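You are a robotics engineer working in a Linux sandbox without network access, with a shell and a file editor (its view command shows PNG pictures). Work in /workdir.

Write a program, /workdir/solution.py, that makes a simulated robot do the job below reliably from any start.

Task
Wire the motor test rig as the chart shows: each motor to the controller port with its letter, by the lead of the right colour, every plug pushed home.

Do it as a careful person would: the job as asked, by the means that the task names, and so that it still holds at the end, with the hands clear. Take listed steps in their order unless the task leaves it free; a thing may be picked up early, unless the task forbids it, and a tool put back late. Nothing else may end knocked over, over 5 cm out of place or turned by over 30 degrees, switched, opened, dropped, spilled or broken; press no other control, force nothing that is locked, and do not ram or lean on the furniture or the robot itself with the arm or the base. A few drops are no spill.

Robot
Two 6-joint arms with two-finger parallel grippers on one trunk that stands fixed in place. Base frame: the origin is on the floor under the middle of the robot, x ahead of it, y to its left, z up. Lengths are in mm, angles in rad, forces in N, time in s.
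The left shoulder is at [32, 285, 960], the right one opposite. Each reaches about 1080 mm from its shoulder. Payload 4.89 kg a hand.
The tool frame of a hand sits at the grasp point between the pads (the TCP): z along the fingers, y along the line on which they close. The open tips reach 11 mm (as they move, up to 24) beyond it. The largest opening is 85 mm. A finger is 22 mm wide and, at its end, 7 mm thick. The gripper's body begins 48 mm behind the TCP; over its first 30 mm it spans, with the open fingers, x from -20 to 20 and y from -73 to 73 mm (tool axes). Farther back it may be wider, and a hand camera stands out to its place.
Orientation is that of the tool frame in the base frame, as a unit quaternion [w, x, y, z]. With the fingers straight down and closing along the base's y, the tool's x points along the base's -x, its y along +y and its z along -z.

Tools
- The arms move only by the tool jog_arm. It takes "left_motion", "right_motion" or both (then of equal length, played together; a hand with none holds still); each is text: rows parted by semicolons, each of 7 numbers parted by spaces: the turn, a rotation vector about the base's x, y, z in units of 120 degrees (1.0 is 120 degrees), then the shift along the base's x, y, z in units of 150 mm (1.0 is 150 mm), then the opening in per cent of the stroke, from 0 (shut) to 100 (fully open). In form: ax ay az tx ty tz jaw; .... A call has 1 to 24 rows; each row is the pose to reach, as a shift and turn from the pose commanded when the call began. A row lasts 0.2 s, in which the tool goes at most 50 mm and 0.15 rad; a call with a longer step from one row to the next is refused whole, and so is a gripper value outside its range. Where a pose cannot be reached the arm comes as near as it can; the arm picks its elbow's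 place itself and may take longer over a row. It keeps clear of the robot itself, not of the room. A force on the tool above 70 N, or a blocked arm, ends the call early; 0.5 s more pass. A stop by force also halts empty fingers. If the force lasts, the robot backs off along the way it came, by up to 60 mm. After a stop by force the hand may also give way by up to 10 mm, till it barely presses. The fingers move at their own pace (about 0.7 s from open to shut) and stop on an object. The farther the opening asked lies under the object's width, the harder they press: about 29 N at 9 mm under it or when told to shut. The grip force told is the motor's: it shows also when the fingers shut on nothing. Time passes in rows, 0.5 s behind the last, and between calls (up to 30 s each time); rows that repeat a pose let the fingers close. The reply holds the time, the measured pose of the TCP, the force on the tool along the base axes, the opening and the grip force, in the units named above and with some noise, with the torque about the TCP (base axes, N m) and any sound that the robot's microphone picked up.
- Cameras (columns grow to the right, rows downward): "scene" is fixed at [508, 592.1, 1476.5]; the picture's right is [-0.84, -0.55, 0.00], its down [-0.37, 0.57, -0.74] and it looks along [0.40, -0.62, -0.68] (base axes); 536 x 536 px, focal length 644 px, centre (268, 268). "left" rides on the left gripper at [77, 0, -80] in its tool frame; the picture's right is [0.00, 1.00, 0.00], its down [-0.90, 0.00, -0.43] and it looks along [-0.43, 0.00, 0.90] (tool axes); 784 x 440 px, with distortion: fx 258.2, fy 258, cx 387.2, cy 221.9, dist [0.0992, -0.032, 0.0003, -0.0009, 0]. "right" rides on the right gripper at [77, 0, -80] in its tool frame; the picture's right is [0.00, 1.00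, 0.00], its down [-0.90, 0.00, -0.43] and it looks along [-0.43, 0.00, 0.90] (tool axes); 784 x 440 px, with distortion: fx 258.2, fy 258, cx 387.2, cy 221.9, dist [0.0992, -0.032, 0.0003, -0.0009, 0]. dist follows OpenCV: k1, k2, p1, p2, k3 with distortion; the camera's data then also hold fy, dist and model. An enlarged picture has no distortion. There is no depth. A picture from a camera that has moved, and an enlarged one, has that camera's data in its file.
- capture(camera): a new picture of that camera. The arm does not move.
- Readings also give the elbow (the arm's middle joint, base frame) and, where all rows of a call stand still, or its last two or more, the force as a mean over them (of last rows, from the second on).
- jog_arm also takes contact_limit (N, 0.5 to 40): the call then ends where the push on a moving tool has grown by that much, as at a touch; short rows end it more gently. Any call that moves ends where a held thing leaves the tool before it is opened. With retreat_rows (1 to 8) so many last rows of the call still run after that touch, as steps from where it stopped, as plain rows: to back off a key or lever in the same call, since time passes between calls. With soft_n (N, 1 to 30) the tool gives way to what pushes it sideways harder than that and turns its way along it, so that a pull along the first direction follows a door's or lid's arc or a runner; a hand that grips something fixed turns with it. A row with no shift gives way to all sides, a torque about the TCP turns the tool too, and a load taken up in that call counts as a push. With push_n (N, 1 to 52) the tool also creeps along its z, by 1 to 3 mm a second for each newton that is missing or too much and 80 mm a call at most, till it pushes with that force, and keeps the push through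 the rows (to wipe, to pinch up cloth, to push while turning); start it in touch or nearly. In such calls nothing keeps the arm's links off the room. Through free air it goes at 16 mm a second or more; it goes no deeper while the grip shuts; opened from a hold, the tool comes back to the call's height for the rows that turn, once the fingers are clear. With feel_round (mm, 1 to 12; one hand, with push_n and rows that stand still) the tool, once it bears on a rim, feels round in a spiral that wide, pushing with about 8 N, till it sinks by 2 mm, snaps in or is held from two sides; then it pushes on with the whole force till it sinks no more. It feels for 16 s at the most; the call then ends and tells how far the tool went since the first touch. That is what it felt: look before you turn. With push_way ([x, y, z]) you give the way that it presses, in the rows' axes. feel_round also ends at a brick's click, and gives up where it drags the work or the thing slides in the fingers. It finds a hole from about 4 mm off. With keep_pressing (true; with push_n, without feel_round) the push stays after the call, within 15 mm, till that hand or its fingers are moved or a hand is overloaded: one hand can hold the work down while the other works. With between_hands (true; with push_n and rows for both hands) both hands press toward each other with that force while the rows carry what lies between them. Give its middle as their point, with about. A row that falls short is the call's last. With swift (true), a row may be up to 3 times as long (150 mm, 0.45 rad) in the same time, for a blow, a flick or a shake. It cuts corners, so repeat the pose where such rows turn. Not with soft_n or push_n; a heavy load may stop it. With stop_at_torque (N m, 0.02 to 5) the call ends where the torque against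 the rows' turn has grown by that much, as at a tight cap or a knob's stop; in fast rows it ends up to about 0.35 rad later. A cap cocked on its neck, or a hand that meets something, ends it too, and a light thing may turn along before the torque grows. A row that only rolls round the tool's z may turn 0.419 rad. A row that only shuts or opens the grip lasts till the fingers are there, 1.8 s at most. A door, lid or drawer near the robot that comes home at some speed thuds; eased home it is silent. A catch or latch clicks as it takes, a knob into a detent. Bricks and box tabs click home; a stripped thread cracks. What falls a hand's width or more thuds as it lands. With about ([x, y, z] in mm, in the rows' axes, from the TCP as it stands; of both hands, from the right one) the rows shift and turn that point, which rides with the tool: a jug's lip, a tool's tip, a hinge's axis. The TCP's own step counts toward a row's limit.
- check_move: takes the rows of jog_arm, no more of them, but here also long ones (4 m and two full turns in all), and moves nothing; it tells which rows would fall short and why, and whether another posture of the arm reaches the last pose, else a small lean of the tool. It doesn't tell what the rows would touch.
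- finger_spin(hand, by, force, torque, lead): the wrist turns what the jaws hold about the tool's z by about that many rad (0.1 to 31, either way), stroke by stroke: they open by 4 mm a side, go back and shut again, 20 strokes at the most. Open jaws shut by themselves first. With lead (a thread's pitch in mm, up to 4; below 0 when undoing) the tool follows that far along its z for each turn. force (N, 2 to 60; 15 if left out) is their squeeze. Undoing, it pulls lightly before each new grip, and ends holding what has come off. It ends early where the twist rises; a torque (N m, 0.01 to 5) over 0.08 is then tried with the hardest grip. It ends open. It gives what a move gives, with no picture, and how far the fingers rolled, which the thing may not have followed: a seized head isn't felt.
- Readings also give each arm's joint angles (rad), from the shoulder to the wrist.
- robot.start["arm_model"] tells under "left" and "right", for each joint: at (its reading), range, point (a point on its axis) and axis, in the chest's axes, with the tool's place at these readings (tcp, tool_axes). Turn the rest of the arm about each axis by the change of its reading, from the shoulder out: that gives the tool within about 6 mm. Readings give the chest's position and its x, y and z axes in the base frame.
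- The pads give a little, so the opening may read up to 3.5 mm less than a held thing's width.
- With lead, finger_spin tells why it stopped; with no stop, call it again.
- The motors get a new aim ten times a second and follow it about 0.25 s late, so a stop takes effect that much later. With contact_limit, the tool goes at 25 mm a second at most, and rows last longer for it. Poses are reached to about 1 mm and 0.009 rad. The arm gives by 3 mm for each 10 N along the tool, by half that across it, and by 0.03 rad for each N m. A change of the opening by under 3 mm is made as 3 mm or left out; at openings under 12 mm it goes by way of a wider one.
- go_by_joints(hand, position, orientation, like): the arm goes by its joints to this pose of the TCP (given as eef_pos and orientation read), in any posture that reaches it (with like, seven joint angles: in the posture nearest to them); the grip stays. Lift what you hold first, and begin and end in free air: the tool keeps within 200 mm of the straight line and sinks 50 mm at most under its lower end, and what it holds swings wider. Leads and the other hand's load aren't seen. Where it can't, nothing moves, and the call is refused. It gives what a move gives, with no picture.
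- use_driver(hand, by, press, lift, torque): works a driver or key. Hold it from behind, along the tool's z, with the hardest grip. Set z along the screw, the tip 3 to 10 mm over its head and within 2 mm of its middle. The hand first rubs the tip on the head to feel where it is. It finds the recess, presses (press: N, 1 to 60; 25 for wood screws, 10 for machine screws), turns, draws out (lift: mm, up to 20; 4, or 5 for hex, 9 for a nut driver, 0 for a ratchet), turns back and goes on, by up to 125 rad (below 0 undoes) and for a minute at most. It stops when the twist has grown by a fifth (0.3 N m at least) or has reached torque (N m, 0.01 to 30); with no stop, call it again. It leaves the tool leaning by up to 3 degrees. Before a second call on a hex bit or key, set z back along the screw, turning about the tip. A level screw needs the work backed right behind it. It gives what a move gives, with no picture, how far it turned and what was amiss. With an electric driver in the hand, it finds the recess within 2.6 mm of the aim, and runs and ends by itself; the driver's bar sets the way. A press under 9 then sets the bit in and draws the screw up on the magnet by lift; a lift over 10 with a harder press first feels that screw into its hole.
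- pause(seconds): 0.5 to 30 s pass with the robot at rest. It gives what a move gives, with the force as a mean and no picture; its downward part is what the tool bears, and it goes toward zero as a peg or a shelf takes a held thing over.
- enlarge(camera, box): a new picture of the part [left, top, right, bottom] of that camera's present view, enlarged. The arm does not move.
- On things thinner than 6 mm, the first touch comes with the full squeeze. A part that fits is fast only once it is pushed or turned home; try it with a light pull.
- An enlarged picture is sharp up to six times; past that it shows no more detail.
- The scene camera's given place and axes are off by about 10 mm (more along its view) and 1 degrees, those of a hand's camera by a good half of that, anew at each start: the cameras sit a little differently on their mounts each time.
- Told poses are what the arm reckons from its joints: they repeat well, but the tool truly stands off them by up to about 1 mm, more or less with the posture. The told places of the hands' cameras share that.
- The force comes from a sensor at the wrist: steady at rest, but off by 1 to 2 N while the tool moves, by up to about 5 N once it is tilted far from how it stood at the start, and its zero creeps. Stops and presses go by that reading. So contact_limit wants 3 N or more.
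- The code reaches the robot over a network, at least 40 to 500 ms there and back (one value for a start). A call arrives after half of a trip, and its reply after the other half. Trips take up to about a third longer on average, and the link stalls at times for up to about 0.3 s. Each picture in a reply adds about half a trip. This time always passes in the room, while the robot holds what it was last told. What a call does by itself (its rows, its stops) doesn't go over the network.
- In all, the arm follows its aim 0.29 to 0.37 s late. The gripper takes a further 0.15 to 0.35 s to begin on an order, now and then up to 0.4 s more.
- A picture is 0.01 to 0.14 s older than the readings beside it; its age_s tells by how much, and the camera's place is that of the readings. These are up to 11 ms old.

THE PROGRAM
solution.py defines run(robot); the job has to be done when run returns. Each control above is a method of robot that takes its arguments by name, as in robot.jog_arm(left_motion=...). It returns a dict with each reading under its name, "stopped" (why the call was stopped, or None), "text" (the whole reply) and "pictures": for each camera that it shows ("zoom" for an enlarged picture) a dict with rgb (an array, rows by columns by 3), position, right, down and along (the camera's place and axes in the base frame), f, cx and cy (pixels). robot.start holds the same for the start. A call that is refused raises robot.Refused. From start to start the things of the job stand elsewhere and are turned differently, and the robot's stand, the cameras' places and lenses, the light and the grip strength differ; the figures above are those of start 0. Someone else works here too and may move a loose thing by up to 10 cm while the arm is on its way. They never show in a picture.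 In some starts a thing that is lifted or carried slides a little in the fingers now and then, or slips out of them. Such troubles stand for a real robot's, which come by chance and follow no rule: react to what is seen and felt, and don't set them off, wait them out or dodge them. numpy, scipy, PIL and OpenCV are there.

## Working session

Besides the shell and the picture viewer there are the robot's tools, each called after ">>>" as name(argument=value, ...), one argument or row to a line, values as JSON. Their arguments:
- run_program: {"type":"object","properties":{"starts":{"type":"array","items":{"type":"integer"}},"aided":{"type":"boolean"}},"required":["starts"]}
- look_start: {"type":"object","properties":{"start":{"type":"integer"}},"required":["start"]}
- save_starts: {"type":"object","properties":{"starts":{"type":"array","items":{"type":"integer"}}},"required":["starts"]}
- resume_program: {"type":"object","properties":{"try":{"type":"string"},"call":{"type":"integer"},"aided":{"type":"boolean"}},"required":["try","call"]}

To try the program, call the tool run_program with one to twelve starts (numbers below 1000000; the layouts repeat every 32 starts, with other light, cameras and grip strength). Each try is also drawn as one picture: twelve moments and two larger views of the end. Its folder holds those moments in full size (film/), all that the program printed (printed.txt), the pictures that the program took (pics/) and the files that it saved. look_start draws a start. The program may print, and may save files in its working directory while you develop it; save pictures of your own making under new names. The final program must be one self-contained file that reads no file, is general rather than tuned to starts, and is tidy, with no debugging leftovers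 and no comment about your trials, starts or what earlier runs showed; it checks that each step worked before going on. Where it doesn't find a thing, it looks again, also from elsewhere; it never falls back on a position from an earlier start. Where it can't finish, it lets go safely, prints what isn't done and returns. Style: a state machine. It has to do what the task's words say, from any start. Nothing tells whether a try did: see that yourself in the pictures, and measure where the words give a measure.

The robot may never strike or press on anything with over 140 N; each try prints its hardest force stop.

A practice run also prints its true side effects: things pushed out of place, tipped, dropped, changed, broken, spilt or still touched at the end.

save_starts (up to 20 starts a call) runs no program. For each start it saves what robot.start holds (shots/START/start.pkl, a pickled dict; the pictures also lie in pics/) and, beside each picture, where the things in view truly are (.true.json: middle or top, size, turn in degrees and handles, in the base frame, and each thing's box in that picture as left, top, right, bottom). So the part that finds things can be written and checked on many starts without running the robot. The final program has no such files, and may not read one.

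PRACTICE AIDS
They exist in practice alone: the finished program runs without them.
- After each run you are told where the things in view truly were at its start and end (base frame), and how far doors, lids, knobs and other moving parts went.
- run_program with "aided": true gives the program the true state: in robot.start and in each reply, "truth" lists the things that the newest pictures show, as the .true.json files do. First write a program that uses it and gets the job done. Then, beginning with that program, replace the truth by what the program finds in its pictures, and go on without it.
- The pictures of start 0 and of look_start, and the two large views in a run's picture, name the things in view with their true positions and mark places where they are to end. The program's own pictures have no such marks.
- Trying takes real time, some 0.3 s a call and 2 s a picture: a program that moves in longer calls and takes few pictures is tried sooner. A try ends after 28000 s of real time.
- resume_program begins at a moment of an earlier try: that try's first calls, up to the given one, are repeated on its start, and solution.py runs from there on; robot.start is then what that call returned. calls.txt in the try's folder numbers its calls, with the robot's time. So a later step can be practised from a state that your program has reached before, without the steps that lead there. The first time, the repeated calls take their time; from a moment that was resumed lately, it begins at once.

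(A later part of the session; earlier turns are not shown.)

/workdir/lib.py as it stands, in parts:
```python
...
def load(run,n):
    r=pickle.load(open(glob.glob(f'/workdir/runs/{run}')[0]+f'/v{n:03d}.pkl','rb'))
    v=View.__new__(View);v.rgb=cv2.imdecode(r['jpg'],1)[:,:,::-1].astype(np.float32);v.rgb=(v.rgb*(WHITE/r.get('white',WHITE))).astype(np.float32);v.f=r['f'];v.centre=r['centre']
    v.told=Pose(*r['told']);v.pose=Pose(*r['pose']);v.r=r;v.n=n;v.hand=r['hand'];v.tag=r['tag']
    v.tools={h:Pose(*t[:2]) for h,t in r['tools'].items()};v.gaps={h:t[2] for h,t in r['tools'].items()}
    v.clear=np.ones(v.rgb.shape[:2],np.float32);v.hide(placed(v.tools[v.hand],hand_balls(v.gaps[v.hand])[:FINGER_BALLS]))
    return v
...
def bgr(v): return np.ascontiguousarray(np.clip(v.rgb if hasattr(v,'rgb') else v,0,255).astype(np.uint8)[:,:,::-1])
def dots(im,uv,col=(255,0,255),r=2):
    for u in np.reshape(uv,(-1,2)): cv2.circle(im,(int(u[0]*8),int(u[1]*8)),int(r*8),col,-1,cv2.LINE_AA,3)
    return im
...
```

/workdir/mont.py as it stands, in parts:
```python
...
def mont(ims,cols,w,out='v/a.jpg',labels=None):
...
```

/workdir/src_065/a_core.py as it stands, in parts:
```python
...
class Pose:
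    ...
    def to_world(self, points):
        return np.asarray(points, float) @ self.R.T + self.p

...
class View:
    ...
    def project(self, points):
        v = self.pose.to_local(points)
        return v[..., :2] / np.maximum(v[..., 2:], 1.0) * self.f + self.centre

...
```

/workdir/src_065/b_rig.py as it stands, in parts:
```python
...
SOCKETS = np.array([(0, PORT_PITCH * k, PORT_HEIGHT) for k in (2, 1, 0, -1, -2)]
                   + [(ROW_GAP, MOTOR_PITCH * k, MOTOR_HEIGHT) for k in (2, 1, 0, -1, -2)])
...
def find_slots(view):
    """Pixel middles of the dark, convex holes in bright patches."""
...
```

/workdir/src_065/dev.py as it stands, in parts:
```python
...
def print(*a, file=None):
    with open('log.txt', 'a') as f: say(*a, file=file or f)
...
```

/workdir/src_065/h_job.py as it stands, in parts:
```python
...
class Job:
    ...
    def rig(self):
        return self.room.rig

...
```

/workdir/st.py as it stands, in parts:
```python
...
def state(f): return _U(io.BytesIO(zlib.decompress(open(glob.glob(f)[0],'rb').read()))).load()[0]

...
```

View /workdir/v/a.jpg

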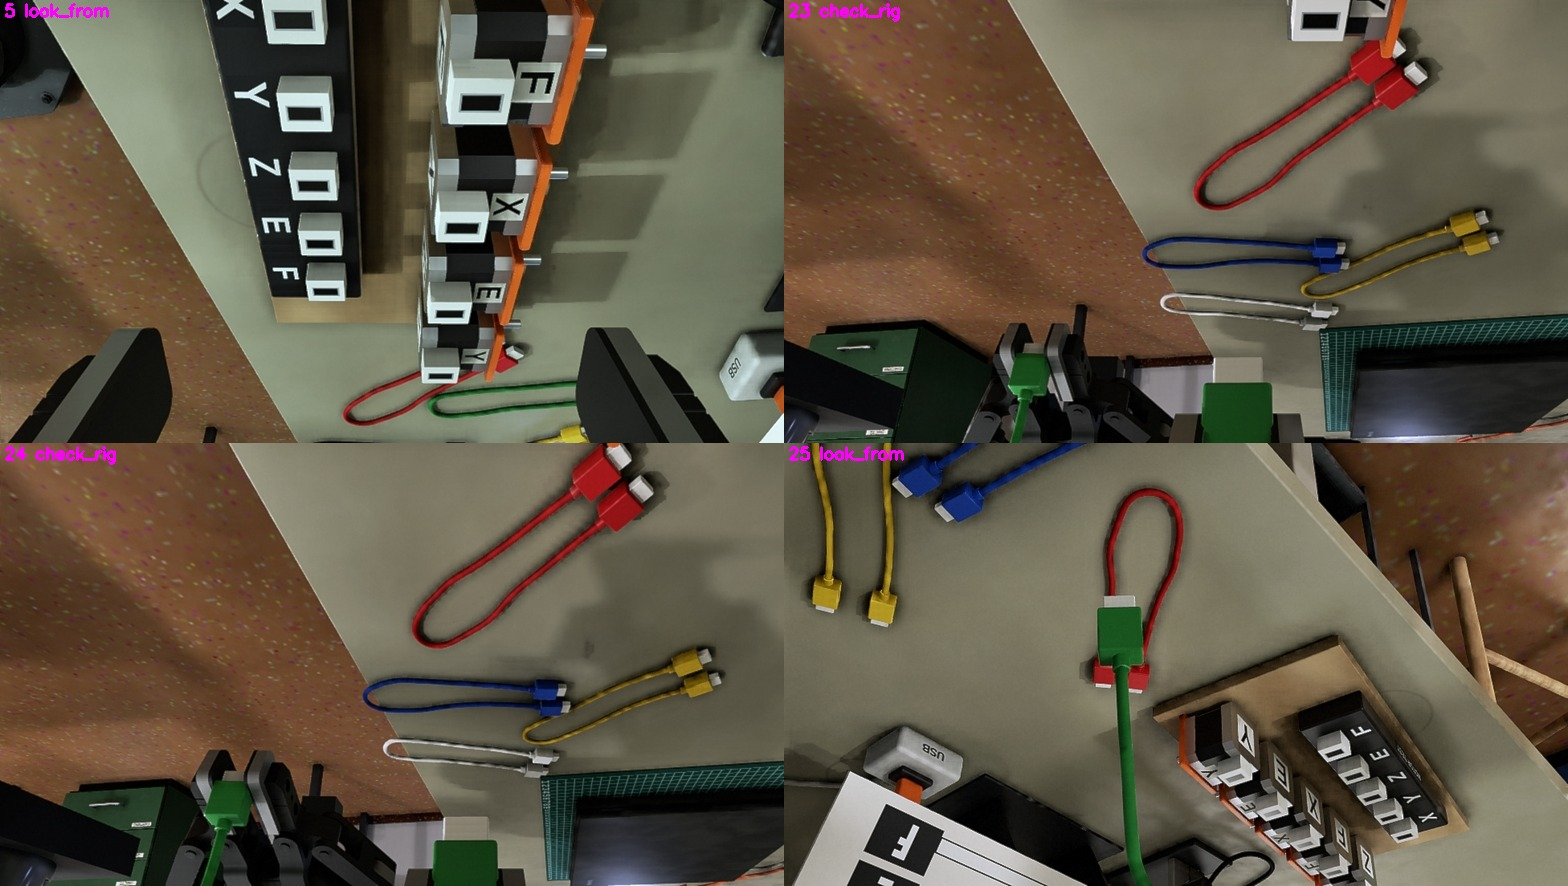

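```bash
cd /workdir; cat src/a_core.py
```

```text
"""Wire the motor test rig as its chart shows.

The hand cameras find the rig and read its letters and the chart. If the rig stands on a lead, the left hand
sets the rig aside, and pushes it back once that lead is wired. Lead by lead: the right hand lifts the lead off
the bench by its cord, the left hand takes the plug that hangs from it, the right hand pinches the nose of the
other plug, the left hand pushes its plug into the motor till it snaps, takes the other one over and pushes it
into the controller's port. Job is the state machine; a step that fails its check leads to Job.recover.

Lengths are in mm and angles in rad, in the robot's base frame.
"""
import collections
import contextlib
import functools
import itertools
import math

import cv2
import numpy as np
from scipy import ndimage
from scipy.optimize import least_squares, linear_sum_assignment
from scipy.spatial import cKDTree
from scipy.spatial.transform import Rotation

X, Y, Z = np.eye(3)
DEG = math.pi / 180
HANDS = ("left", "right")
OTHER = {"left": "right", "right": "left"}


class Setback(Exception):
    """A step did not work; the state machine decides what comes next."""


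class NoWay(Setback):
    """The arms have no pose or no free way for a step, and have not moved."""


# ---------------------------------------------------------------- geometry

def unit(v):
    v = np.asarray(v, float)
    return v / (np.linalg.norm(v) + 1e-12)


def norm(v):
    return float(np.linalg.norm(v))


def cross(a, b):
    return np.array([a[1] * b[2] - a[2] * b[1], a[2] * b[0] - a[0] * b[2], a[0] * b[1] - a[1] * b[0]])


def heading(angle):
    return np.array([math.cos(angle), math.sin(angle), 0.0])


def azimuth(v):
    return math.atan2(v[1], v[0])


def wrap(angle, period=2 * math.pi):
    return (angle + period / 2) % period - period / 2


def turn(rotvec):
    return cv2.Rodrigues(np.asarray(rotvec, float).reshape(3, 1))[0]


def turn_between(a, b):
    """Rotation vector that carries the axes a onto the axes b."""
    return Rotation.from_matrix(b @ a.T).as_rotvec()


def axes(z, x):
    """Right-handed axes with this z, and their x as near to the given one as can be."""
    z = unit(z)
    x = unit(x - z * (z @ x))
    return np.column_stack([x, cross(z, x), z])


def leaning(toward, lean):
    """Tool axes: fingers down, swung toward an azimuth by lean, the camera trailing."""
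    return turn(Z * toward) @ turn(-Y * lean) @ np.diag([-1.0, 1.0, -1.0])


class Pose:
    def __init__(self, p, R):
        self.p, self.R = np.asarray(p, float), np.asarray(R, float)

    def __matmul__(self, other):
        return Pose(self.p + self.R @ other.p, self.R @ other.R)

    def inverse(self):
        return Pose(-self.R.T @ self.p, self.R.T)

    def to_world(self, points):
        return np.asarray(points, float) @ self.R.T + self.p

    def to_local(self, points):
        return (np.asarray(points, float) - self.p) @ self.R

    def shifted(self, v):
        return Pose(self.p + v, self.R)

    def backed(self, distance):
        return self.shifted(-distance * self.R[:, 2])

    def turned(self, rotvec, about):
        Q = turn(rotvec)
        return Pose(about + Q @ (self.p - about), Q @ self.R)

    def toward(self, other, share):
        return Pose(self.p + share * (other.p - self.p), turn(share * turn_between(self.R, other.R)) @ self.R)


def crossing(start, way, half):
    """How far from their starts lines enter and leave a box round the origin."""
    half = np.asarray(half)
    first, second = (-half - start) / (way + 1e-9), (half - start) / (way + 1e-9)
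    return np.minimum(first, second).max(-1), np.maximum(first, second).min(-1)


# ---------------------------------------------------------------- the arms

SHOULDER = np.array([60.0, -420.0, 960.0])  # of the right arm; the left one is its mirror image
UPPER_ARM, FOREARM, ARM_OFFSET, WRIST, TOOL = 425.0, 392.0, 134.0, 100.0, 242.0
JOINT_LOW = np.array([-2.9, -1.6, 0.25, -1.05, 0.25, -2.98])
JOINT_HIGH = np.array([2.9, 1.9, 2.75, 4.65, 2.5, 2.98])
MIRROR = {"left": np.diag([1.0, -1.0, 1.0]), "right": np.eye(3)}
STROKE = 85.0
THINNEST_CORD, THICKEST_CORD = 1.2, 5.0  # as the opening reads with a cord in the fingers
TIP = 23.7  # how far nearly shut fingers reach beyond the TCP
FINGER_BALLS = 20  # so many of hand_balls() belong to the fingers
CAMERA = Pose([77.0, 0.0, -80.0], axes([-0.43, 0, 0.90], Y))


def joints_for(hand, pose):
    """Joint angles for a tool pose in the arm's usual posture, or None if out of range."""
    M = MIRROR[hand]
    R = M @ pose.R @ M
    w = M @ pose.p - TOOL * R[:, 2] - SHOULDER
    if math.hypot(w[0], w[1]) <= ARM_OFFSET:
        return None
    pan = azimuth(w) - math.asin(ARM_OFFSET / math.hypot(w[0], w[1]))
    ahead, aside = heading(pan), heading(pan + math.pi / 2)
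    u = unit(cross(R[:, 2], aside))
    x, z = (w - WRIST * u) @ ahead, (w - WRIST * u)[2]
    bend = (x * x + z * z - UPPER_ARM ** 2 - FOREARM ** 2) / (2 * UPPER_ARM * FOREARM)
    if abs(bend) > 1:
        return None
    elbow = math.acos(bend)
    lift = math.atan2(x, z) - math.atan2(FOREARM * math.sin(elbow), UPPER_ARM + FOREARM * bend)
    pitch = wrap(lift + elbow - math.atan2(-u[2], u @ ahead) - 1.8) + 1.8
    q = np.array([pan, lift, elbow, pitch, math.acos(np.clip(R[:, 2] @ aside, -1, 1)),
                  math.atan2(u @ R[:, 1], -u @ R[:, 0])])
    return q if np.all(q > JOINT_LOW) and np.all(q < JOINT_HIGH) else None


def ease(hand, pose):
    """How far the joints stay from their limits at a tool pose; below zero if it is out of reach."""
    q = joints_for(hand, pose)
    return -1.0 if q is None else float(min((q - JOINT_LOW).min(), (JOINT_HIGH - q).min()))


def arm_at(hand, q):
    """The tool pose, and the elbow and the three wrist joints, at these joint angles."""
    ahead, aside = heading(q[0]), heading(q[0] + math.pi / 2)
    elbow = SHOULDER + 7 * aside + UPPER_ARM * (math.sin(q[1]) * ahead + math.cos(q[1]) * Z)
    first = elbow + FOREARM * (math.sin(q[1] + q[2]) * ahead + math.cos(q[1] + q[2]) * Z)
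    second = first + (ARM_OFFSET - 7) * aside
    u = math.cos(q[1] + q[2] - q[3]) * ahead - math.sin(q[1] + q[2] - q[3]) * Z
    along = math.cos(q[4]) * aside + math.sin(q[4]) * cross(aside, u)
    third = second + WRIST * u
    M = MIRROR[hand]
    R = axes(along, -u) @ turn(Z * q[5])
    return Pose(M @ (third + TOOL * along), M @ R @ M), np.array([elbow, first, second, third]) @ M


@functools.lru_cache(maxsize=64)
def hand_balls(gap):
    """Balls (x, y, z, radius; tool frame) that cover the gripper and its camera."""
    y, tip = gap / 2, TIP - 12.7 * (gap / STROKE) ** 2.5
    finger = [(x, y + 3.5, tip - d, 5) for x in (-6, 6) for d in (5, 13, 21)]
    finger += [(0, y + 10, tip - 30, 13), (0, y + 15, tip - 48, 17), (0, 0.75 * y + 24, -45, 21), (0, 42, -66, 25)]
    body = [(0, 0, -68, 27), (-40, 0, -96, 26), (82, 0, -92, 21), (55, 0, -108, 10)]
    body += [(0, 0, z, 42) for z in (-118, -160, -200)]
    return np.array(finger + [(x, -s, z, r) for x, s, z, r in finger] + body, float)


def placed(pose, balls):
    return np.column_stack([pose.to_world(balls[:, :3]), balls[:, 3]])


def arm_balls(hand, pose, gap, q=None):
    """Balls (x, y, z, radius; base frame) that cover hand, wrist and forearm, or None if out of reach."""
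    q = joints_for(hand, pose) if q is None else q
    if q is None:
        return None
    elbow, first, second, third = arm_at(hand, q)[1]
    spans = ((first, elbow, (0.2, 0.4, 0.6)), (first, second, (-0.15, 0.15, 0.55)),
             (second, third, (-0.22, 0.1, 0.5)), (third, pose.p, (-0.2, 0)))
    links = [a + share * (b - a) for a, b, shares in spans for share in shares]
    return np.vstack([placed(pose, hand_balls(gap)), np.column_stack([links, np.full(len(links), 55.0)])])


def room_between(a, b):
    return float((np.linalg.norm(a[:, None, :3] - b[:, :3], axis=2) - a[:, 3:] - b[:, 3]).min())


def room_to_box(balls, frame, half):
    return float((np.linalg.norm(np.maximum(np.abs(frame.to_local(balls[:, :3])) - half, 0), axis=1)
                  - balls[:, 3]).min())


def route(hand, start, goal, q_start):
    """The way between two tool poses as a function of 0..1: straight if the joints allow it."""
    q_goal = joints_for(hand, goal)
    if q_goal is None:
        raise NoWay(f"a pose is out of the {hand} arm's reach")
    steps = [q_start] + [joints_for(hand, start.toward(goal, s)) for s in np.linspace(0, 1, 17)[1:]]
    short = norm(goal.p - start.p) < 40 and norm(turn_between(start.R, goal.R)) < 0.2
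    if short or all(q is not None for q in steps) and np.abs(np.diff(steps, axis=0)).max() < 0.5:
        return lambda s: start.toward(goal, s)

    def by_joints(s):
        pose = arm_at(hand, q_start + s * (q_goal - q_start))[0]
        straight = Pose(start.p + s * (goal.p - start.p), pose.R)
        return straight if on_line else pose

    swept = [Pose(start.p + s * (goal.p - start.p), arm_at(hand, q_start + s * (q_goal - q_start))[0].R)
             for s in np.linspace(0, 1, 25)[1:]]
    steps = [q_start] + [joints_for(hand, pose) for pose in swept]
    on_line = all(q is not None for q in steps) and np.abs(np.diff(steps, axis=0)).max() < 0.5
    return by_joints


# ---------------------------------------------------------------- pictures

RING = np.array([heading(a) for a in np.arange(12) * math.pi / 6])
WHITE = 200.0  # pictures are balanced so that lit white plastic reads this


class View:
    """An undistorted picture, with the pose of the camera that took it."""

    def __init__(self, picture, offset, mount, white):
        self.rgb = (picture["rgb"] * (WHITE / white)).astype(np.float32)
        self.told = Pose(picture["position"] - offset, axes(picture["along"], np.asarray(picture["right"])))
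        self.f = float(picture["f"])
        self.centre = np.array([picture["cx"], picture["cy"]]) - 0.5
        self.pose = self.told @ mount
        self.clear = np.ones(self.rgb.shape[:2], np.float32)

    def project(self, points):
        v = self.pose.to_local(points)
        return v[..., :2] / np.maximum(v[..., 2:], 1.0) * self.f + self.centre

    def rays(self, pixels):
        flat = (np.asarray(pixels, float) - self.centre) / self.f
        return np.concatenate([flat, np.ones(flat.shape[:-1] + (1,))], -1) @ self.pose.R.T

    def on_level(self, pixels, z):
        rays = self.rays(pixels)
        return self.pose.p + rays * (z - self.pose.p[2]) / np.minimum(rays[..., 2:], -1e-3)

    def hide(self, balls):
        """Rule out the parts of the picture that these balls cover."""
        for *centre, radius in balls:
            v = self.pose.to_local(centre)
            if v[2] > radius + 5:
                rim = centre + (radius + 2.5) * RING @ axes(centre - self.pose.p, self.pose.R[:, 0]).T
                cv2.fillConvexPoly(self.clear, np.clip(self.project(rim), -9999, 9999).astype(np.int32), 0)

    def shows(self, points):
        uv = self.project(points)
        return np.all((uv >= 1) & (uv <= np.array(self.clear.shape[::-1]) - 2), -1) & (sample(self.clear, uv) > 0.5)

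    def scale(self, point):
        """Pixels per mm at a point."""
        return self.f / max(self.pose.to_local(point)[2], 1.0)

    def sample(self, points, image=None):
        return sample(self.rgb if image is None else image, self.project(points))


def sample(image, pixels):
    """Bilinear look-up at any array of pixel positions."""
    flat = np.asarray(pixels, np.float32).reshape(-1, 2)
    padded = np.pad(flat, ((0, 512 - len(flat) % 512), (0, 0))).reshape(-1, 512, 2)
    out = cv2.remap(image, padded, None, cv2.INTER_LINEAR, borderMode=cv2.BORDER_REPLICATE)
    return out.reshape((-1,) + image.shape[2:])[:len(flat)].reshape(np.shape(pixels)[:-1] + image.shape[2:])


def sheet(centre, right, down, width, height, step):
    """A grid of points on a flat rectangle, as rows by columns."""
    u, v = np.meshgrid(np.arange(-width / 2, width / 2, step), np.arange(-height / 2, height / 2, step))
    return centre + u[..., None] * right + v[..., None] * down


def blur(image, sigma):
    return cv2.GaussianBlur(image, (0, 0), sigma)


def disc(radius):
    size = 2 * max(1, int(round(radius))) + 1
    return cv2.getStructuringElement(cv2.MORPH_ELLIPSE, (size, size))


# ---------------------------------------------------------------- the robot

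class Hands:
    """Moves the arms to absolute poses and takes pictures with the hand cameras."""

    def __init__(self, robot):
        self.robot = robot
        self.reply = robot.start
        self.lens = {h: robot.start["pictures"][h] for h in HANDS}
        self.mount = {h: Pose(np.zeros(3), np.eye(3)) for h in HANDS}
        self.white = {h: np.full(3, WHITE) for h in HANDS}
        self.offsets = {h: [self.lens[h]["position"] - (self.measured(h) @ CAMERA).p] for h in HANDS}
        self.aim = {h: self.measured(h) for h in HANDS}
        self.opening = {h: min(STROKE, self.gap(h)) for h in HANDS}
        self.gripped = {}  # hand: the width of what it shut on
        self.wary = False  # whether longer moves are made slowly, and end at a touch

    def measured(self, hand):
        w, x, y, z = self.reply[hand + "_orientation"]
        return Pose(self.reply[hand + "_eef_pos"], Rotation.from_quat([x, y, z, w]).as_matrix())

    def gap(self, hand):
        return self.reply[hand + "_finger_gap"]

    def holds(self, hand):
        return self.opening[hand] == 0 and self.gap(hand) > 0.2

    def holds_fast(self, hand):
        """Whether a hand still holds what it shut on. A cord's width reads too unsteadily to go by."""
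        width = self.gripped.get(hand, np.inf)
        return self.holds(hand) and (width < THICKEST_CORD or self.gap(hand) > 0.55 * width)

    def check_hold(self, hand):
        if hand in self.gripped and not self.holds_fast(hand):
            del self.gripped[hand]
            raise Setback(f"something slipped in the {hand} fingers")

    def heard(self, sound):
        return any(sound in line for line in self.reply["text"].splitlines() if line.startswith("heard"))

    def force(self, hand):
        return np.array(self.reply[hand + "_ft_force"])

    def joints(self, hand):
        return np.array(self.reply[hand + "_joint angles"])[[0, 1, 3, 4, 5, 6]]

    def play(self, paths, **options):
        """One jog_arm call through lists of poses. Returns why it stopped early, or None."""
        for hand, path in paths.items():
            aim = self.aim[hand]
            rows = [[*turn_between(aim.R, pose.R) / (120 * DEG), *(pose.p - aim.p) / 150,
                     100 * self.opening[hand] / STROKE] for pose in path]
            options[hand + "_motion"] = "; ".join(" ".join(f"{v:.5f}" for v in row) for row in rows)
        try:
            self.reply = self.robot.jog_arm(**options)
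        except self.robot.Refused as refusal:
            raise Setback(f"a move was refused: {refusal}")
        for hand, path in paths.items():
            crept = self.reply["stopped"] or "push_n" in options
            self.aim[hand] = self.measured(hand) if crept else path[-1]
        for hand in paths:
            self.check_hold(hand)
        return self.reply["stopped"]

    def go(self, left=None, right=None, speed=220.0, rest=0):
        """Glide one or both hands to their goals; a way that is blocked is a setback."""
        goals = {h: g for h, g in zip(HANDS, (left, right)) if g is not None}
        ways = {h: route(h, self.aim[h], g, self.joints(h)) for h, g in goals.items()}
        shares = np.linspace(0, 1, 25)
        cost = np.zeros(24)
        for way in ways.values():
            poses = [way(s) for s in shares]
            cost = np.maximum(cost, [max(norm(b.p - a.p) / (0.2 * speed), norm(turn_between(a.R, b.R)) / 0.13)
                                     for a, b in zip(poses, poses[1:])])
        total = np.r_[0, np.cumsum(cost + 1e-6)]
        ramp = [0.5] if total[-1] > 1.5 else []
        pace = np.cumsum(ramp + [1.0] * max(1, math.ceil(total[-1] - len(ramp))) + ramp)
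        rows = list(np.interp(pace / pace[-1] * total[-1], total, shares)) + [1.0] * rest
        guard = {"contact_limit": 8.0} if self.wary and ramp else {}
        for part in np.array_split(rows, math.ceil(len(rows) / 24)):
            free = {hand: self.force(hand) for hand in ways}
            stopped = self.play({h: [way(s) for s in part] for h, way in ways.items()}, **guard)
            if stopped and guard:
                self.play({h: [self.aim[h].shifted(np.clip(2 * (self.force(h) - free[h]), -20, 20))] * 2 for h in ways})
            if stopped:
                raise Setback(f"a move ended early: {stopped}")
        for hand, goal in goals.items():
            self.check_arrival(hand, goal, 6)

    def check_arrival(self, hand, goal, tolerance):
        off = norm(self.measured(hand).p - goal.p)
        if off > 2.5:
            self.take_bearings(hand)
        if off > tolerance:
            raise Setback(f"the {hand} arm did not get where it should")

    def take_bearings(self, hand):
        """An arm that bears no load stands where it was told to."""
        if norm(self.force(hand)) < 8:
            self.aim[hand] = self.measured(hand)

    def move(self, hand, goal, **options):
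        self.go(**{hand: goal}, **options)

    def feel(self, hand, goal, limit=4.0):
        """Creep straight toward a goal. Returns whether something was touched on the way."""
        start = self.aim[hand]
        rows = min(24, max(1, math.ceil(norm(goal.p - start.p) / 5)))
        if self.play({hand: [start.toward(goal, (i + 1) / rows) for i in range(rows)]}, contact_limit=limit):
            return True
        self.check_arrival(hand, goal, 12)
        return False

    def back_out(self, hand, shift):
        """Draw a hand out from between cords; where one catches it, give way sideways."""
        way = unit(shift)
        end, free = self.aim[hand].p + shift, self.force(hand)
        for _ in range(6):
            here = self.aim[hand]
            if not self.feel(hand, here.shifted(way * ((end - here.p) @ way))):
                return
            push = self.force(hand) - free
            print("caught", hand, self.aim[hand].p, push)  #dbg
            self.feel(hand, self.aim[hand].shifted(20 * unit(push - way * (push @ way)) - 10 * way))
        raise Setback(f"the {hand} fingers are caught on something")

    def settle(self, hand, goal):
        """Go to a pose close by and take out what the arm is off by."""
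        self.move(hand, goal, speed=60.0, rest=2)
        now = self.measured(hand)
        if norm(now.p - goal.p) > 0.35:
            self.move(hand, self.aim[hand].shifted(goal.p - now.p), rest=2)

    def jaws(self, hand, opening):
        self.opening[hand] = opening
        self.gripped.pop(hand, None)
        self.play({hand: [self.aim[hand]] * 3})
        if self.holds(hand):
            self.gripped[hand] = self.gap(hand)
        return self.gap(hand)

    def wait(self, seconds):
        self.reply = self.robot.pause(seconds=seconds)
        for hand in HANDS:
            self.take_bearings(hand)

    def camera(self, hand):
        return self.measured(hand) @ CAMERA @ self.mount[hand]

    def look(self, hand, target, width, past_fingers=True):
        """An enlarged picture round a point, about width mm wide there."""
        lens = self.lens[hand]
        rows, columns = lens["rgb"].shape[:2]
        v = self.camera(hand).to_local(target)
        flat = v[:2] / max(v[2], 1.0)
        r2 = min(flat @ flat, 2.0)
        middle = flat * (1 + lens["dist"][0] * r2 + lens["dist"][1] * r2 * r2) * lens["f"] + [lens["cx"], lens["cy"]]
        reach = np.clip(width / 2 * lens["f"] / max(v[2], 1.0), columns / 12, columns / 2)
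        half = reach * np.array([1, rows / columns])
        middle = np.clip(middle, half, np.array([columns, rows]) - half)
        box = [int(round(c)) for c in (*(middle - half), *(middle + half))]
        picture = self.robot.enlarge(camera=hand, box=box)["pictures"]["zoom"]
        # The told places of camera and tool differ by a steady bit; pictures are put in the tool's reckoning.
        self.offsets[hand].append(picture["position"] - (self.measured(hand) @ CAMERA).p)
        view = View(picture, np.median(self.offsets[hand], axis=0), self.mount[hand], self.white[hand])
        if past_fingers:
            view.hide(placed(self.measured(hand), hand_balls(self.gap(hand))[:FINGER_BALLS]))
        return view


def viewpoint(target, toward, lean, distance, above=0.0):
    """A tool pose whose camera sees the target at this distance, that much above its picture's middle."""
    R = leaning(toward, lean)
    sight = R @ CAMERA.R @ turn(X * above) @ Z
    return Pose(target - distance * sight - R @ CAMERA.p, R)
```

```bash
cd /workdir; cat lib.py; sed -n 1,127p src/dev.py; python3 pv.py 065_start166 2 784 22 28 29 34; grep -n -i "rig" runs/065_start166/printed.txt | head -20
```

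```text
import glob,pickle,os,time
for _f in sorted(glob.glob('/workdir/src/[a-h]_*.py')):
    if os.path.basename(_f)[1]=='_': exec(compile(open(_f).read(),_f,'exec'))
from mont import mont
np.set_printoptions(precision=2,suppress=True,linewidth=200)
def load(run,n):
    r=pickle.load(open(glob.glob(f'/workdir/runs/{run}')[0]+f'/v{n:03d}.pkl','rb'))
    v=View.__new__(View);v.rgb=cv2.imdecode(r['jpg'],1)[:,:,::-1].astype(np.float32);v.rgb=(v.rgb*(WHITE/r.get('white',WHITE))).astype(np.float32);v.f=r['f'];v.centre=r['centre']
    v.told=Pose(*r['told']);v.pose=Pose(*r['pose']);v.r=r;v.n=n;v.hand=r['hand'];v.tag=r['tag']
    v.tools={h:Pose(*t[:2]) for h,t in r['tools'].items()};v.gaps={h:t[2] for h,t in r['tools'].items()}
    v.clear=np.ones(v.rgb.shape[:2],np.float32);v.hide(placed(v.tools[v.hand],hand_balls(v.gaps[v.hand])[:FINGER_BALLS]))
    return v
def loadall(run): return [load(run,int(f[-7:-4])) for f in sorted(glob.glob(f'/workdir/runs/{run}/v???.pkl'))]
def bgr(v): return np.ascontiguousarray(np.clip(v.rgb if hasattr(v,'rgb') else v,0,255).astype(np.uint8)[:,:,::-1])
def dots(im,uv,col=(255,0,255),r=2):
    for u in np.reshape(uv,(-1,2)): cv2.circle(im,(int(u[0]*8),int(u[1]*8)),int(r*8),col,-1,cv2.LINE_AA,3)
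    return im
def crop(v,plug,w=50,edges=True,extra=None):
    c=v.project(plug.to_world(PLUG_MIDDLE));s=v.scale(plug.p);k=300/(w*s)
    M=np.array([[k,0,150-k*c[0]],[0,k,150-k*c[1]]]);im=cv2.warpAffine(bgr(v),M,(300,300),flags=cv2.INTER_CUBIC)
    if edges: dots(im,visible_edges(v,plug)[1]*k+M[:,2],r=.9)
    if extra is not None: dots(im,v.project(extra)*k+M[:,2],(0,255,255),r=1.2)
    return im
exec(open('/workdir/src/dev.py').read().split('# ---- hooks')[0])


def desc(p): return f"p={p.p} tilt={math.acos(np.clip(-p.R[2,2],-1,1))/DEG:.1f} nose={p.R[:,2]} wide_az={azimuth(p.R[:,0])/DEG:.1f}"
# ---- hooks
import pickle, time, os
_T0 = time.time()
_N = [0]
TAG = ['']
np.set_printoptions(precision=2, suppress=True, linewidth=200)
say = print
def print(*a, file=None):
    with open('log.txt', 'a') as f: say(*a, file=file or f)
_look = Hands.look
def _save(name, obj):
    pickle.dump(obj, open(name, 'wb'))
def _dlook(self, hand, target, width, **o):
    v = _look(self, hand, target, width, **o)
    _N[0] += 1
    v.n = _N[0]
    import sys
    tag = sys._getframe(1).f_code.co_name
    rec = dict(n=v.n, tag=tag, note=TAG[0], hand=hand, jpg=cv2.imencode('.png', np.clip(v.rgb * self.white[hand] / WHITE + .5, 0, 255).astype(np.uint8)[:, :, ::-1])[1], white=self.white[hand], f=v.f, centre=v.centre, told=(v.told.p, v.told.R), pose=(v.pose.p, v.pose.R),
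               tools={h: (self.measured(h).p, self.measured(h).R, self.gap(h)) for h in HANDS}, target=np.array(target), clock=self.reply['clock'])
    _save('v%03d.pkl' % v.n, rec)
    return v
Hands.look = _dlook
_play = Hands.play
def _dplay(self, paths, **o):
    import sys
    try: r = _play(self, paths, **o)
    except Setback as e: r = e
    with open('moves.txt', 'a') as f:
        fr = sys._getframe(1); names = []
        while fr and len(names) < 4: names.append(fr.f_code.co_name); fr = fr.f_back
        for h in paths:
            print('#%d' % CALLS[0], '%.1f' % self.reply['clock'], 'rt%.0f' % (time.time() - _T0), '<'.join(names), h, len(paths[h]), paths[h][-1].p.round(1), self.measured(h).p, 'F', self.force(h), 'gap', self.gap(h), o or '', r or '',
              [l for l in self.reply['text'].split('\n') if not l.startswith(('left', 'right', 'chest', 'clock'))] or '', file=f)
    if isinstance(r, Setback): raise r
    return r
Hands.play = _dplay

CALLS = [0]
RESUME = None
KEEP_BENCH = [False]
class _Counted:
    def __init__(self, robot): self._r = robot; self.start = robot.start; self.Refused = robot.Refused
    def __getattr__(self, name):
        f = getattr(self._r, name)
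        def g(**k):
            r = f(**k)
            CALLS[0] += 1
            return r
        return g
class _P(pickle.Pickler):
    def persistent_id(self, o):
        if isinstance(o, _Counted): return 'robot'
        if isinstance(o, type) and globals().get(o.__name__) is o: return 'C' + o.__name__
class _U(pickle.Unpickler):
    def persistent_load(self, k): return _ROBOT[0] if k == 'robot' else globals()[k[1:]]
_ROBOT = [None]
def _checkpoint(job, name):
    import copy, io, zlib
    j = copy.copy(job); h = j.hands = copy.copy(job.hands); j.lead = None; j.bench = job.bench if name not in ('choose_lead', 'find_rig') and KEEP_BENCH[0] else None
    h.reply = {k: v for k, v in h.reply.items() if k not in ('pictures', 'truth')}
    h.lens = {k: dict(v, rgb=np.zeros(v['rgb'].shape[:2] + (0,))) for k, v in h.lens.items()}
    j.room = copy.copy(j.room); j.room.hands = h
    b = io.BytesIO(); _P(b, 1).dump((j, name, CALLS[0], _N[0]))
    open('state_%03d_%s.bin' % (CALLS[0], name), 'wb').write(zlib.compress(b.getvalue()))
def begin(robot):
    import io, zlib
    robot = _ROBOT[0] = _Counted(robot)
    if RESUME is None:
        job = Job(robot); return job, job.find_rig
    job, name, CALLS[0], _N[0] = min((_U(io.BytesIO(zlib.decompress(r))).load() for r in RESUME), key=lambda s: sum(norm(np.subtract(robot.start[h + '_eef_pos'], s[0].hands.reply[h + '_eef_pos'])) for h in HANDS) + abs(robot.start['clock'] - s[0].hands.reply['clock']))
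    print('resumed', name, np.array(robot.start.get('left_eef_pos', [0, 0, 0])) - job.hands.reply['left_eef_pos'], np.array(robot.start.get('right_eef_pos', [0, 0, 0])) - job.hands.reply['right_eef_pos'])
    return job, getattr(job, name)
def truth_of(job, cam='left'):
    t = job.hands.robot.capture(camera=cam).get('truth') or []
    return [(x['centre'], x.get('yaw'), x.get('tilt')) for x in (t['things'] if isinstance(t, dict) else t) if x['name'] == job.colour + ' plug']
PEEK = []
def peek(job, name, width=620):
    robot = job.hands.robot
    s = job.__dict__.get('scene')
    if s is None:
        s = robot.capture(camera='scene')['pictures']['scene']; s = job.scene = {k: v for k, v in s.items() if k != 'rgb'}
    d = job.rig.to_world([10, -90, 170]) - s['position']
    v = np.array([d @ s['right'], d @ s['down'], d @ s['along']])
    c = v[:2] / v[2] * s['f'] + [s['cx'], s['cy']]; h = min(width / 2 * s['f'] / v[2], 267)
    c = np.clip(c, h, 536 - h)
    p = robot.enlarge(camera='scene', box=[int(x) for x in (*(c - h), *(c + h))])['pictures']['zoom']
    cv2.imwrite('peek_%03d_%s.jpg' % (CALLS[0], name), p['rgb'][:, :, ::-1])
def steps(job, state, until=None):
    while state is not None and state.__name__ != until:
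        TAG[0] = job.colour
        _checkpoint(job, state.__name__)
        print('--', state.__name__, job.colour, 'call', CALLS[0], 'pic', _N[0] + 1, 't', job.hands.reply['clock'])
        name = state.__name__
        state = state()
        if name in PEEK: peek(job, name)
    if state is not None: _checkpoint(job, state.__name__)
    return state
def resync(job, robot):
    h = job.hands; h.reply = robot.start
    for k in HANDS: h.aim[k] = h.measured(k)
def said(job): return [l[:90] for l in job.hands.reply["text"].split("\n") if not l.startswith(("left", "right", "chest", "clock"))]

TRU = [False]
def tru(job, tag, plug=None):
    if not TRU[0]: return
    t = job.hands.robot.capture(camera='scene').get('truth') or []
    t = [x for x in (t['things'] if isinstance(t, dict) else t) if x['name'] == job.colour + ' plug']
    if plug is not None and t:
        x = min(t, key=lambda x: norm(x['centre'] - plug.p))
        say(' ', tag, 'off', plug.to_local(x['centre']) - [0, 0, -5.5], x['centre'], x.get('yaw'), x.get('tilt'))
    elif t:
        x = min(t, key=lambda x: x['centre'][2]); say(' ', tag, x['centre'], x.get('yaw'), x.get('tilt'))
def things(job, *names):
    t = job.hands.robot.capture(camera='scene').get('truth') or []
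    return [x for x in (t['things'] if isinstance(t, dict) else t) if x['name'] in names]
def rig_state(job, tag, hand='left'):
    r = job.rig; F = job.hands.force(hand) @ r.R
    t = things(job, 'motor test rig', 'red plug')
    say(tag, 'hand', r.to_local(job.hands.measured(hand).p).round(), 'F', F.round(1), *[(r.to_local(x['centre']).round(), x.get('yaw')) if 'rig' in x['name'] else r.to_local(x['centre']).round() for x in t])
def inhand(job, socket):
    plug = job.hands.measured('left') @ job.held['left']
    v = job.hands.look('left', plug.to_world(PLUG_MIDDLE + 5 * Z), 60)
    _save('held%03d.pkl' % v.n, dict(held=(job.held['left'].p, job.held['left'].R), socket=socket, colour=job.colour, rig=(job.rig.p, job.rig.R)))
1:SB 72 green plug_motor>check_rig the rig's sockets are not to be seen
2:SB 97 green plug_motor>check_rig the rig's sockets are not to be seen
3:SB 121 green plug_motor>check_rig the rig's sockets are not to be seen
```

View /workdir/v/a.jpg

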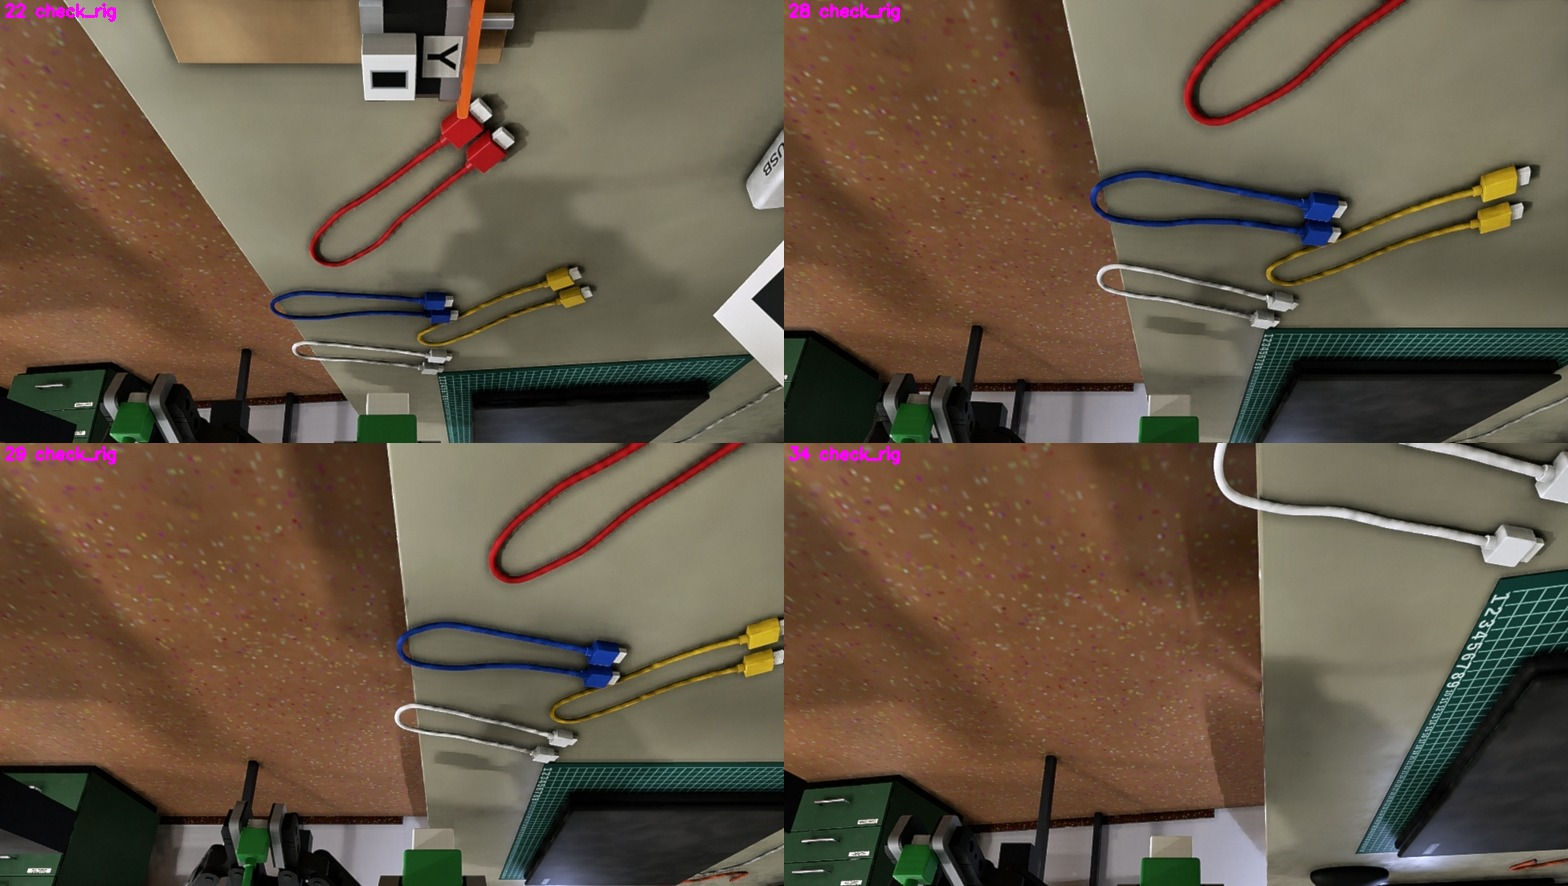

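```bash
cd /workdir; cat src/e_room.py; sed -n 1,30p src/f_plug.py; cat > t70.py <<'E'
exec(open('st.py').read())
j=state('runs/065_start166/state_066*')
ims=[]
for n in (22,23,28,29):
    v=load('065_start166',n);s=find_slots(v);print(n,len(s))
    ims.append(dots(dots(bgr(v),s),v.project(j.rig.to_world(SOCKETS)),(0,255,255)))
mont(ims,2,784)
E
python3 t70.py
```

```text
# ---------------------------------------------------------------- keeping clear

class Room:
    """What the arms must keep clear of: the bench, the rig, the chart and each other."""

    def __init__(self, hands):
        self.hands, self.rig, self.chart = hands, None, None

    def boxes(self):
        rig = self.rig
        out = [(rig @ Pose(middle, np.eye(3)), half) for middle, half in RIG_BOXES]
        out.append((Pose(rig.p - 400 * Z, np.eye(3)), (700, 1500, 400)))
        if self.chart is None:
            out.append((Pose(rig.p + [350, -80, 170], np.eye(3)), (150, 260, 170)))
        else:
            out.append((self.chart @ CHART_SHEET[0], CHART_SHEET[1]))
            out.append((Pose(np.r_[self.chart.p[:2] + [60, 0], rig.p[2] + 40], np.eye(3)), (110, 212, 40)))
        return out

    def clearance(self, hand, pose, gap=None, other=None):
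        """Least distance of an arm to the room and to the other arm's balls."""
        balls = arm_balls(hand, pose, self.hands.opening[hand] if gap is None else gap)
        if balls is None:
            return -100.0
        room = min(room_to_box(balls, frame, half) for frame, half in self.boxes())
        return room if other is None else min(room, room_between(balls, other))

    def other_arm(self, hand):
        other = OTHER[hand]
        return arm_balls(other, self.hands.aim[other], self.hands.opening[other], self.hands.joints(other))

    def ways(self, hand, stops):
        """Poses along a hand's way through some stops, or None if one of these is out of reach."""
        joints = [self.hands.joints(hand)] + [joints_for(hand, stop) for stop in stops]
        if any(q is None for q in joints):
            return None
        legs = [route(hand, *leg) for leg in zip([self.hands.aim[hand], *stops], stops, joints)]
        return [leg(s) for leg in legs for s in np.linspace(0, 1, 11)[1:]]

    @staticmethod
    def freest(choices, clearance, at_start, at_goal, enough):
        """The first way that keeps clear enough, else the clearest; it may be as tight as its ends."""
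        enough = min(enough, at_goal - 3, max(at_start - 3, 2.0))
        best, most = None, min(0.0, max(at_start - 1, -40.0), max(at_goal - 1, -12.0))
        for choice in choices:
            clear = clearance(choice)
            if clear > most:
                best, most = choice, clear
            if best is not None and most >= enough:
                break
        if best is None:
            raise NoWay("there is no free way")
        return best

    def travel(self, hand, goal, avoid=np.zeros((0, 4)), **options):
        """Move one hand to a goal, by a detour if the straight way comes too near to something."""
        start, other = self.hands.aim[hand], np.vstack([self.other_arm(hand), avoid])
        middle = start.toward(goal, 0.5)
        aside = Y if hand == "left" else -Y
        detours = [[], [goal.backed(70)], [start.backed(70)], [start.backed(70), goal.backed(70)]]
        detours += [[middle.shifted(v)] for v in (100 * Z, -120 * X, 100 * Z - 120 * X, 150 * aside - 80 * X)]
        detours += [[start.shifted(v), goal.shifted(v)] for v in (100 * Z - 60 * X, -150 * X)]
        detours += [[start.backed(70), self.home(hand), goal.backed(70)], [self.home(hand)]]

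        def least(poses):
            return min(self.clearance(hand, pose, other=other) for pose in poses) if poses else -100.0

        for stop in self.freest(detours, lambda stops: least(self.ways(hand, stops + [goal])),
                                least([start]), least([goal]), 25.0):
            self.hands.move(hand, stop, speed=options.get("speed", 220.0))
        self.hands.move(hand, goal, **options)

    def pair_clearance(self, left, right, margin=0.03):
        """Least distance of both arms to the room and to each other at these two poses."""
        if min(ease("left", left), ease("right", right)) < margin:
            return -100.0
        balls = arm_balls("right", right, self.hands.opening["right"])
        return min(self.clearance("left", left, other=balls), self.clearance("right", right))

    def together(self, left, right, **options):
        """Move both hands at once, by a detour if the straight ways come too near to something."""
        start = [self.hands.aim[hand] for hand in HANDS]
        middle = [a.toward(b, 0.5) for a, b in zip(start, (left, right))]
        shifts = [(-60 * X,) * 2, (50 * Z - 50 * X,) * 2, (-40 * X, -40 * X - 50 * Y), (-130 * X,) * 2,
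                  (50 * Y - 60 * Z, 0 * X), (80 * Y - 80 * Z, 20 * Z)]
        detours = [[]] + [[[pose.shifted(v) for pose, v in zip(middle, pair)]] for pair in shifts]

        def least(detour):
            ways = [self.ways(hand, list(stops)) for hand, stops in zip(HANDS, zip(*detour, (left, right)))]
            return min(self.pair_clearance(*pair, 0.0) for pair in zip(*ways)) if all(ways) else -100.0

        at_start, at_goal = self.pair_clearance(*start, 0.0), self.pair_clearance(left, right)
        for stop in self.freest(detours, least, at_start, at_goal, 15.0):
            self.hands.go(*stop, **options)
        self.hands.go(left, right, **options)

    def home(self, hand):
        if hand == "left":
            return Pose([self.rig.p[0] - 200, 400, self.rig.p[2] + 290], leaning(0, 20 * DEG))
        return Pose([self.rig.p[0] - 200, -300, self.rig.p[2] + 290], leaning(0.2, 20 * DEG))

    def make_way(self, hand):
        """Take an empty hand well out of the other one's way."""
        self.travel(hand, self.home(hand).shifted(MIRROR[hand] @ [-60, -240, 60]))

    def look_from(self, hand, target, toward, lean, distance, width, above=12 * DEG, avoid=np.zeros((0, 4))):
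        """A picture of a target from the free viewpoint that is most like the one asked for."""
        other = np.vstack([self.other_arm(hand), avoid])
        changes = itertools.product((0, 8, -8, 16, -16, 24, 34), (0, 12, -12, 25, -25, 40, -40), (0, 30, 70, 130))
        for tilt, swing, back in sorted(changes, key=lambda c: abs(c[0]) + abs(c[1]) + 0.3 * c[2]):
            pose = viewpoint(target, toward + swing * DEG, lean + tilt * DEG, distance + back, above)
            if ease(hand, pose) > 0.06 and self.clearance(hand, pose, other=other) > 25:
                self.travel(hand, pose, avoid, rest=2)
                return self.hands.look(hand, target, width)
        raise NoWay(f"the {hand} camera has no free viewpoint")


# ---------------------------------------------------------------- plugs

# Plug frame: in the middle of the body's front face, z along the blade, x across the broad faces' width.
PLUG_WIDE, PLUG_THIN, PLUG_BODY, BLADE = 15.0, 10.0, 17.0, 7.0
PLUG_PARTS = [(np.array([0, 0, -PLUG_BODY / 2]), np.array([PLUG_WIDE, PLUG_THIN, PLUG_BODY]) / 2),
              (np.array([0, 0, BLADE / 2]), np.array([11.8, 4.8, BLADE]) / 2),
              (np.array([0, 0, -PLUG_BODY - 12]), np.array([2.6, 2.6, 12]))]
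PINCH = 4.5  # so much of the body's front end is between the right fingers
BEVEL = 0.15
PLUG_MIDDLE = PLUG_PARTS[0][0]
FLIP = Pose(np.zeros(3), turn(Z * math.pi))  # a plug looks the same from behind


def plug_edges():
    """Points on the edges of body and blade, with each edge's direction, its two faces' normals and its part."""
    rows = []
    for part, (middle, half) in enumerate(PLUG_PARTS[:2]):
        for along in range(3):
            way, first, second = np.roll(np.eye(3), -along, axis=0)
            for a, b in itertools.product((first, -first), (second, -second)):
                if part == 0 or (a + b)[2] >= 0:
                    rows += [(middle + (a + b) * (half - BEVEL) + t * way, way, a, b, [part] * 3)
                             for t in np.linspace(1.2 - half[along], half[along] - 1.2, int(half[along] * 1.2) + 1)]
    points, directions, first, second, part = np.array(rows).transpose(1, 0, 2)
    return points, directions, first, second, part[:, 0]


PLUG_EDGES = plug_edges()
22 18
23 11
28 21
29 30
```

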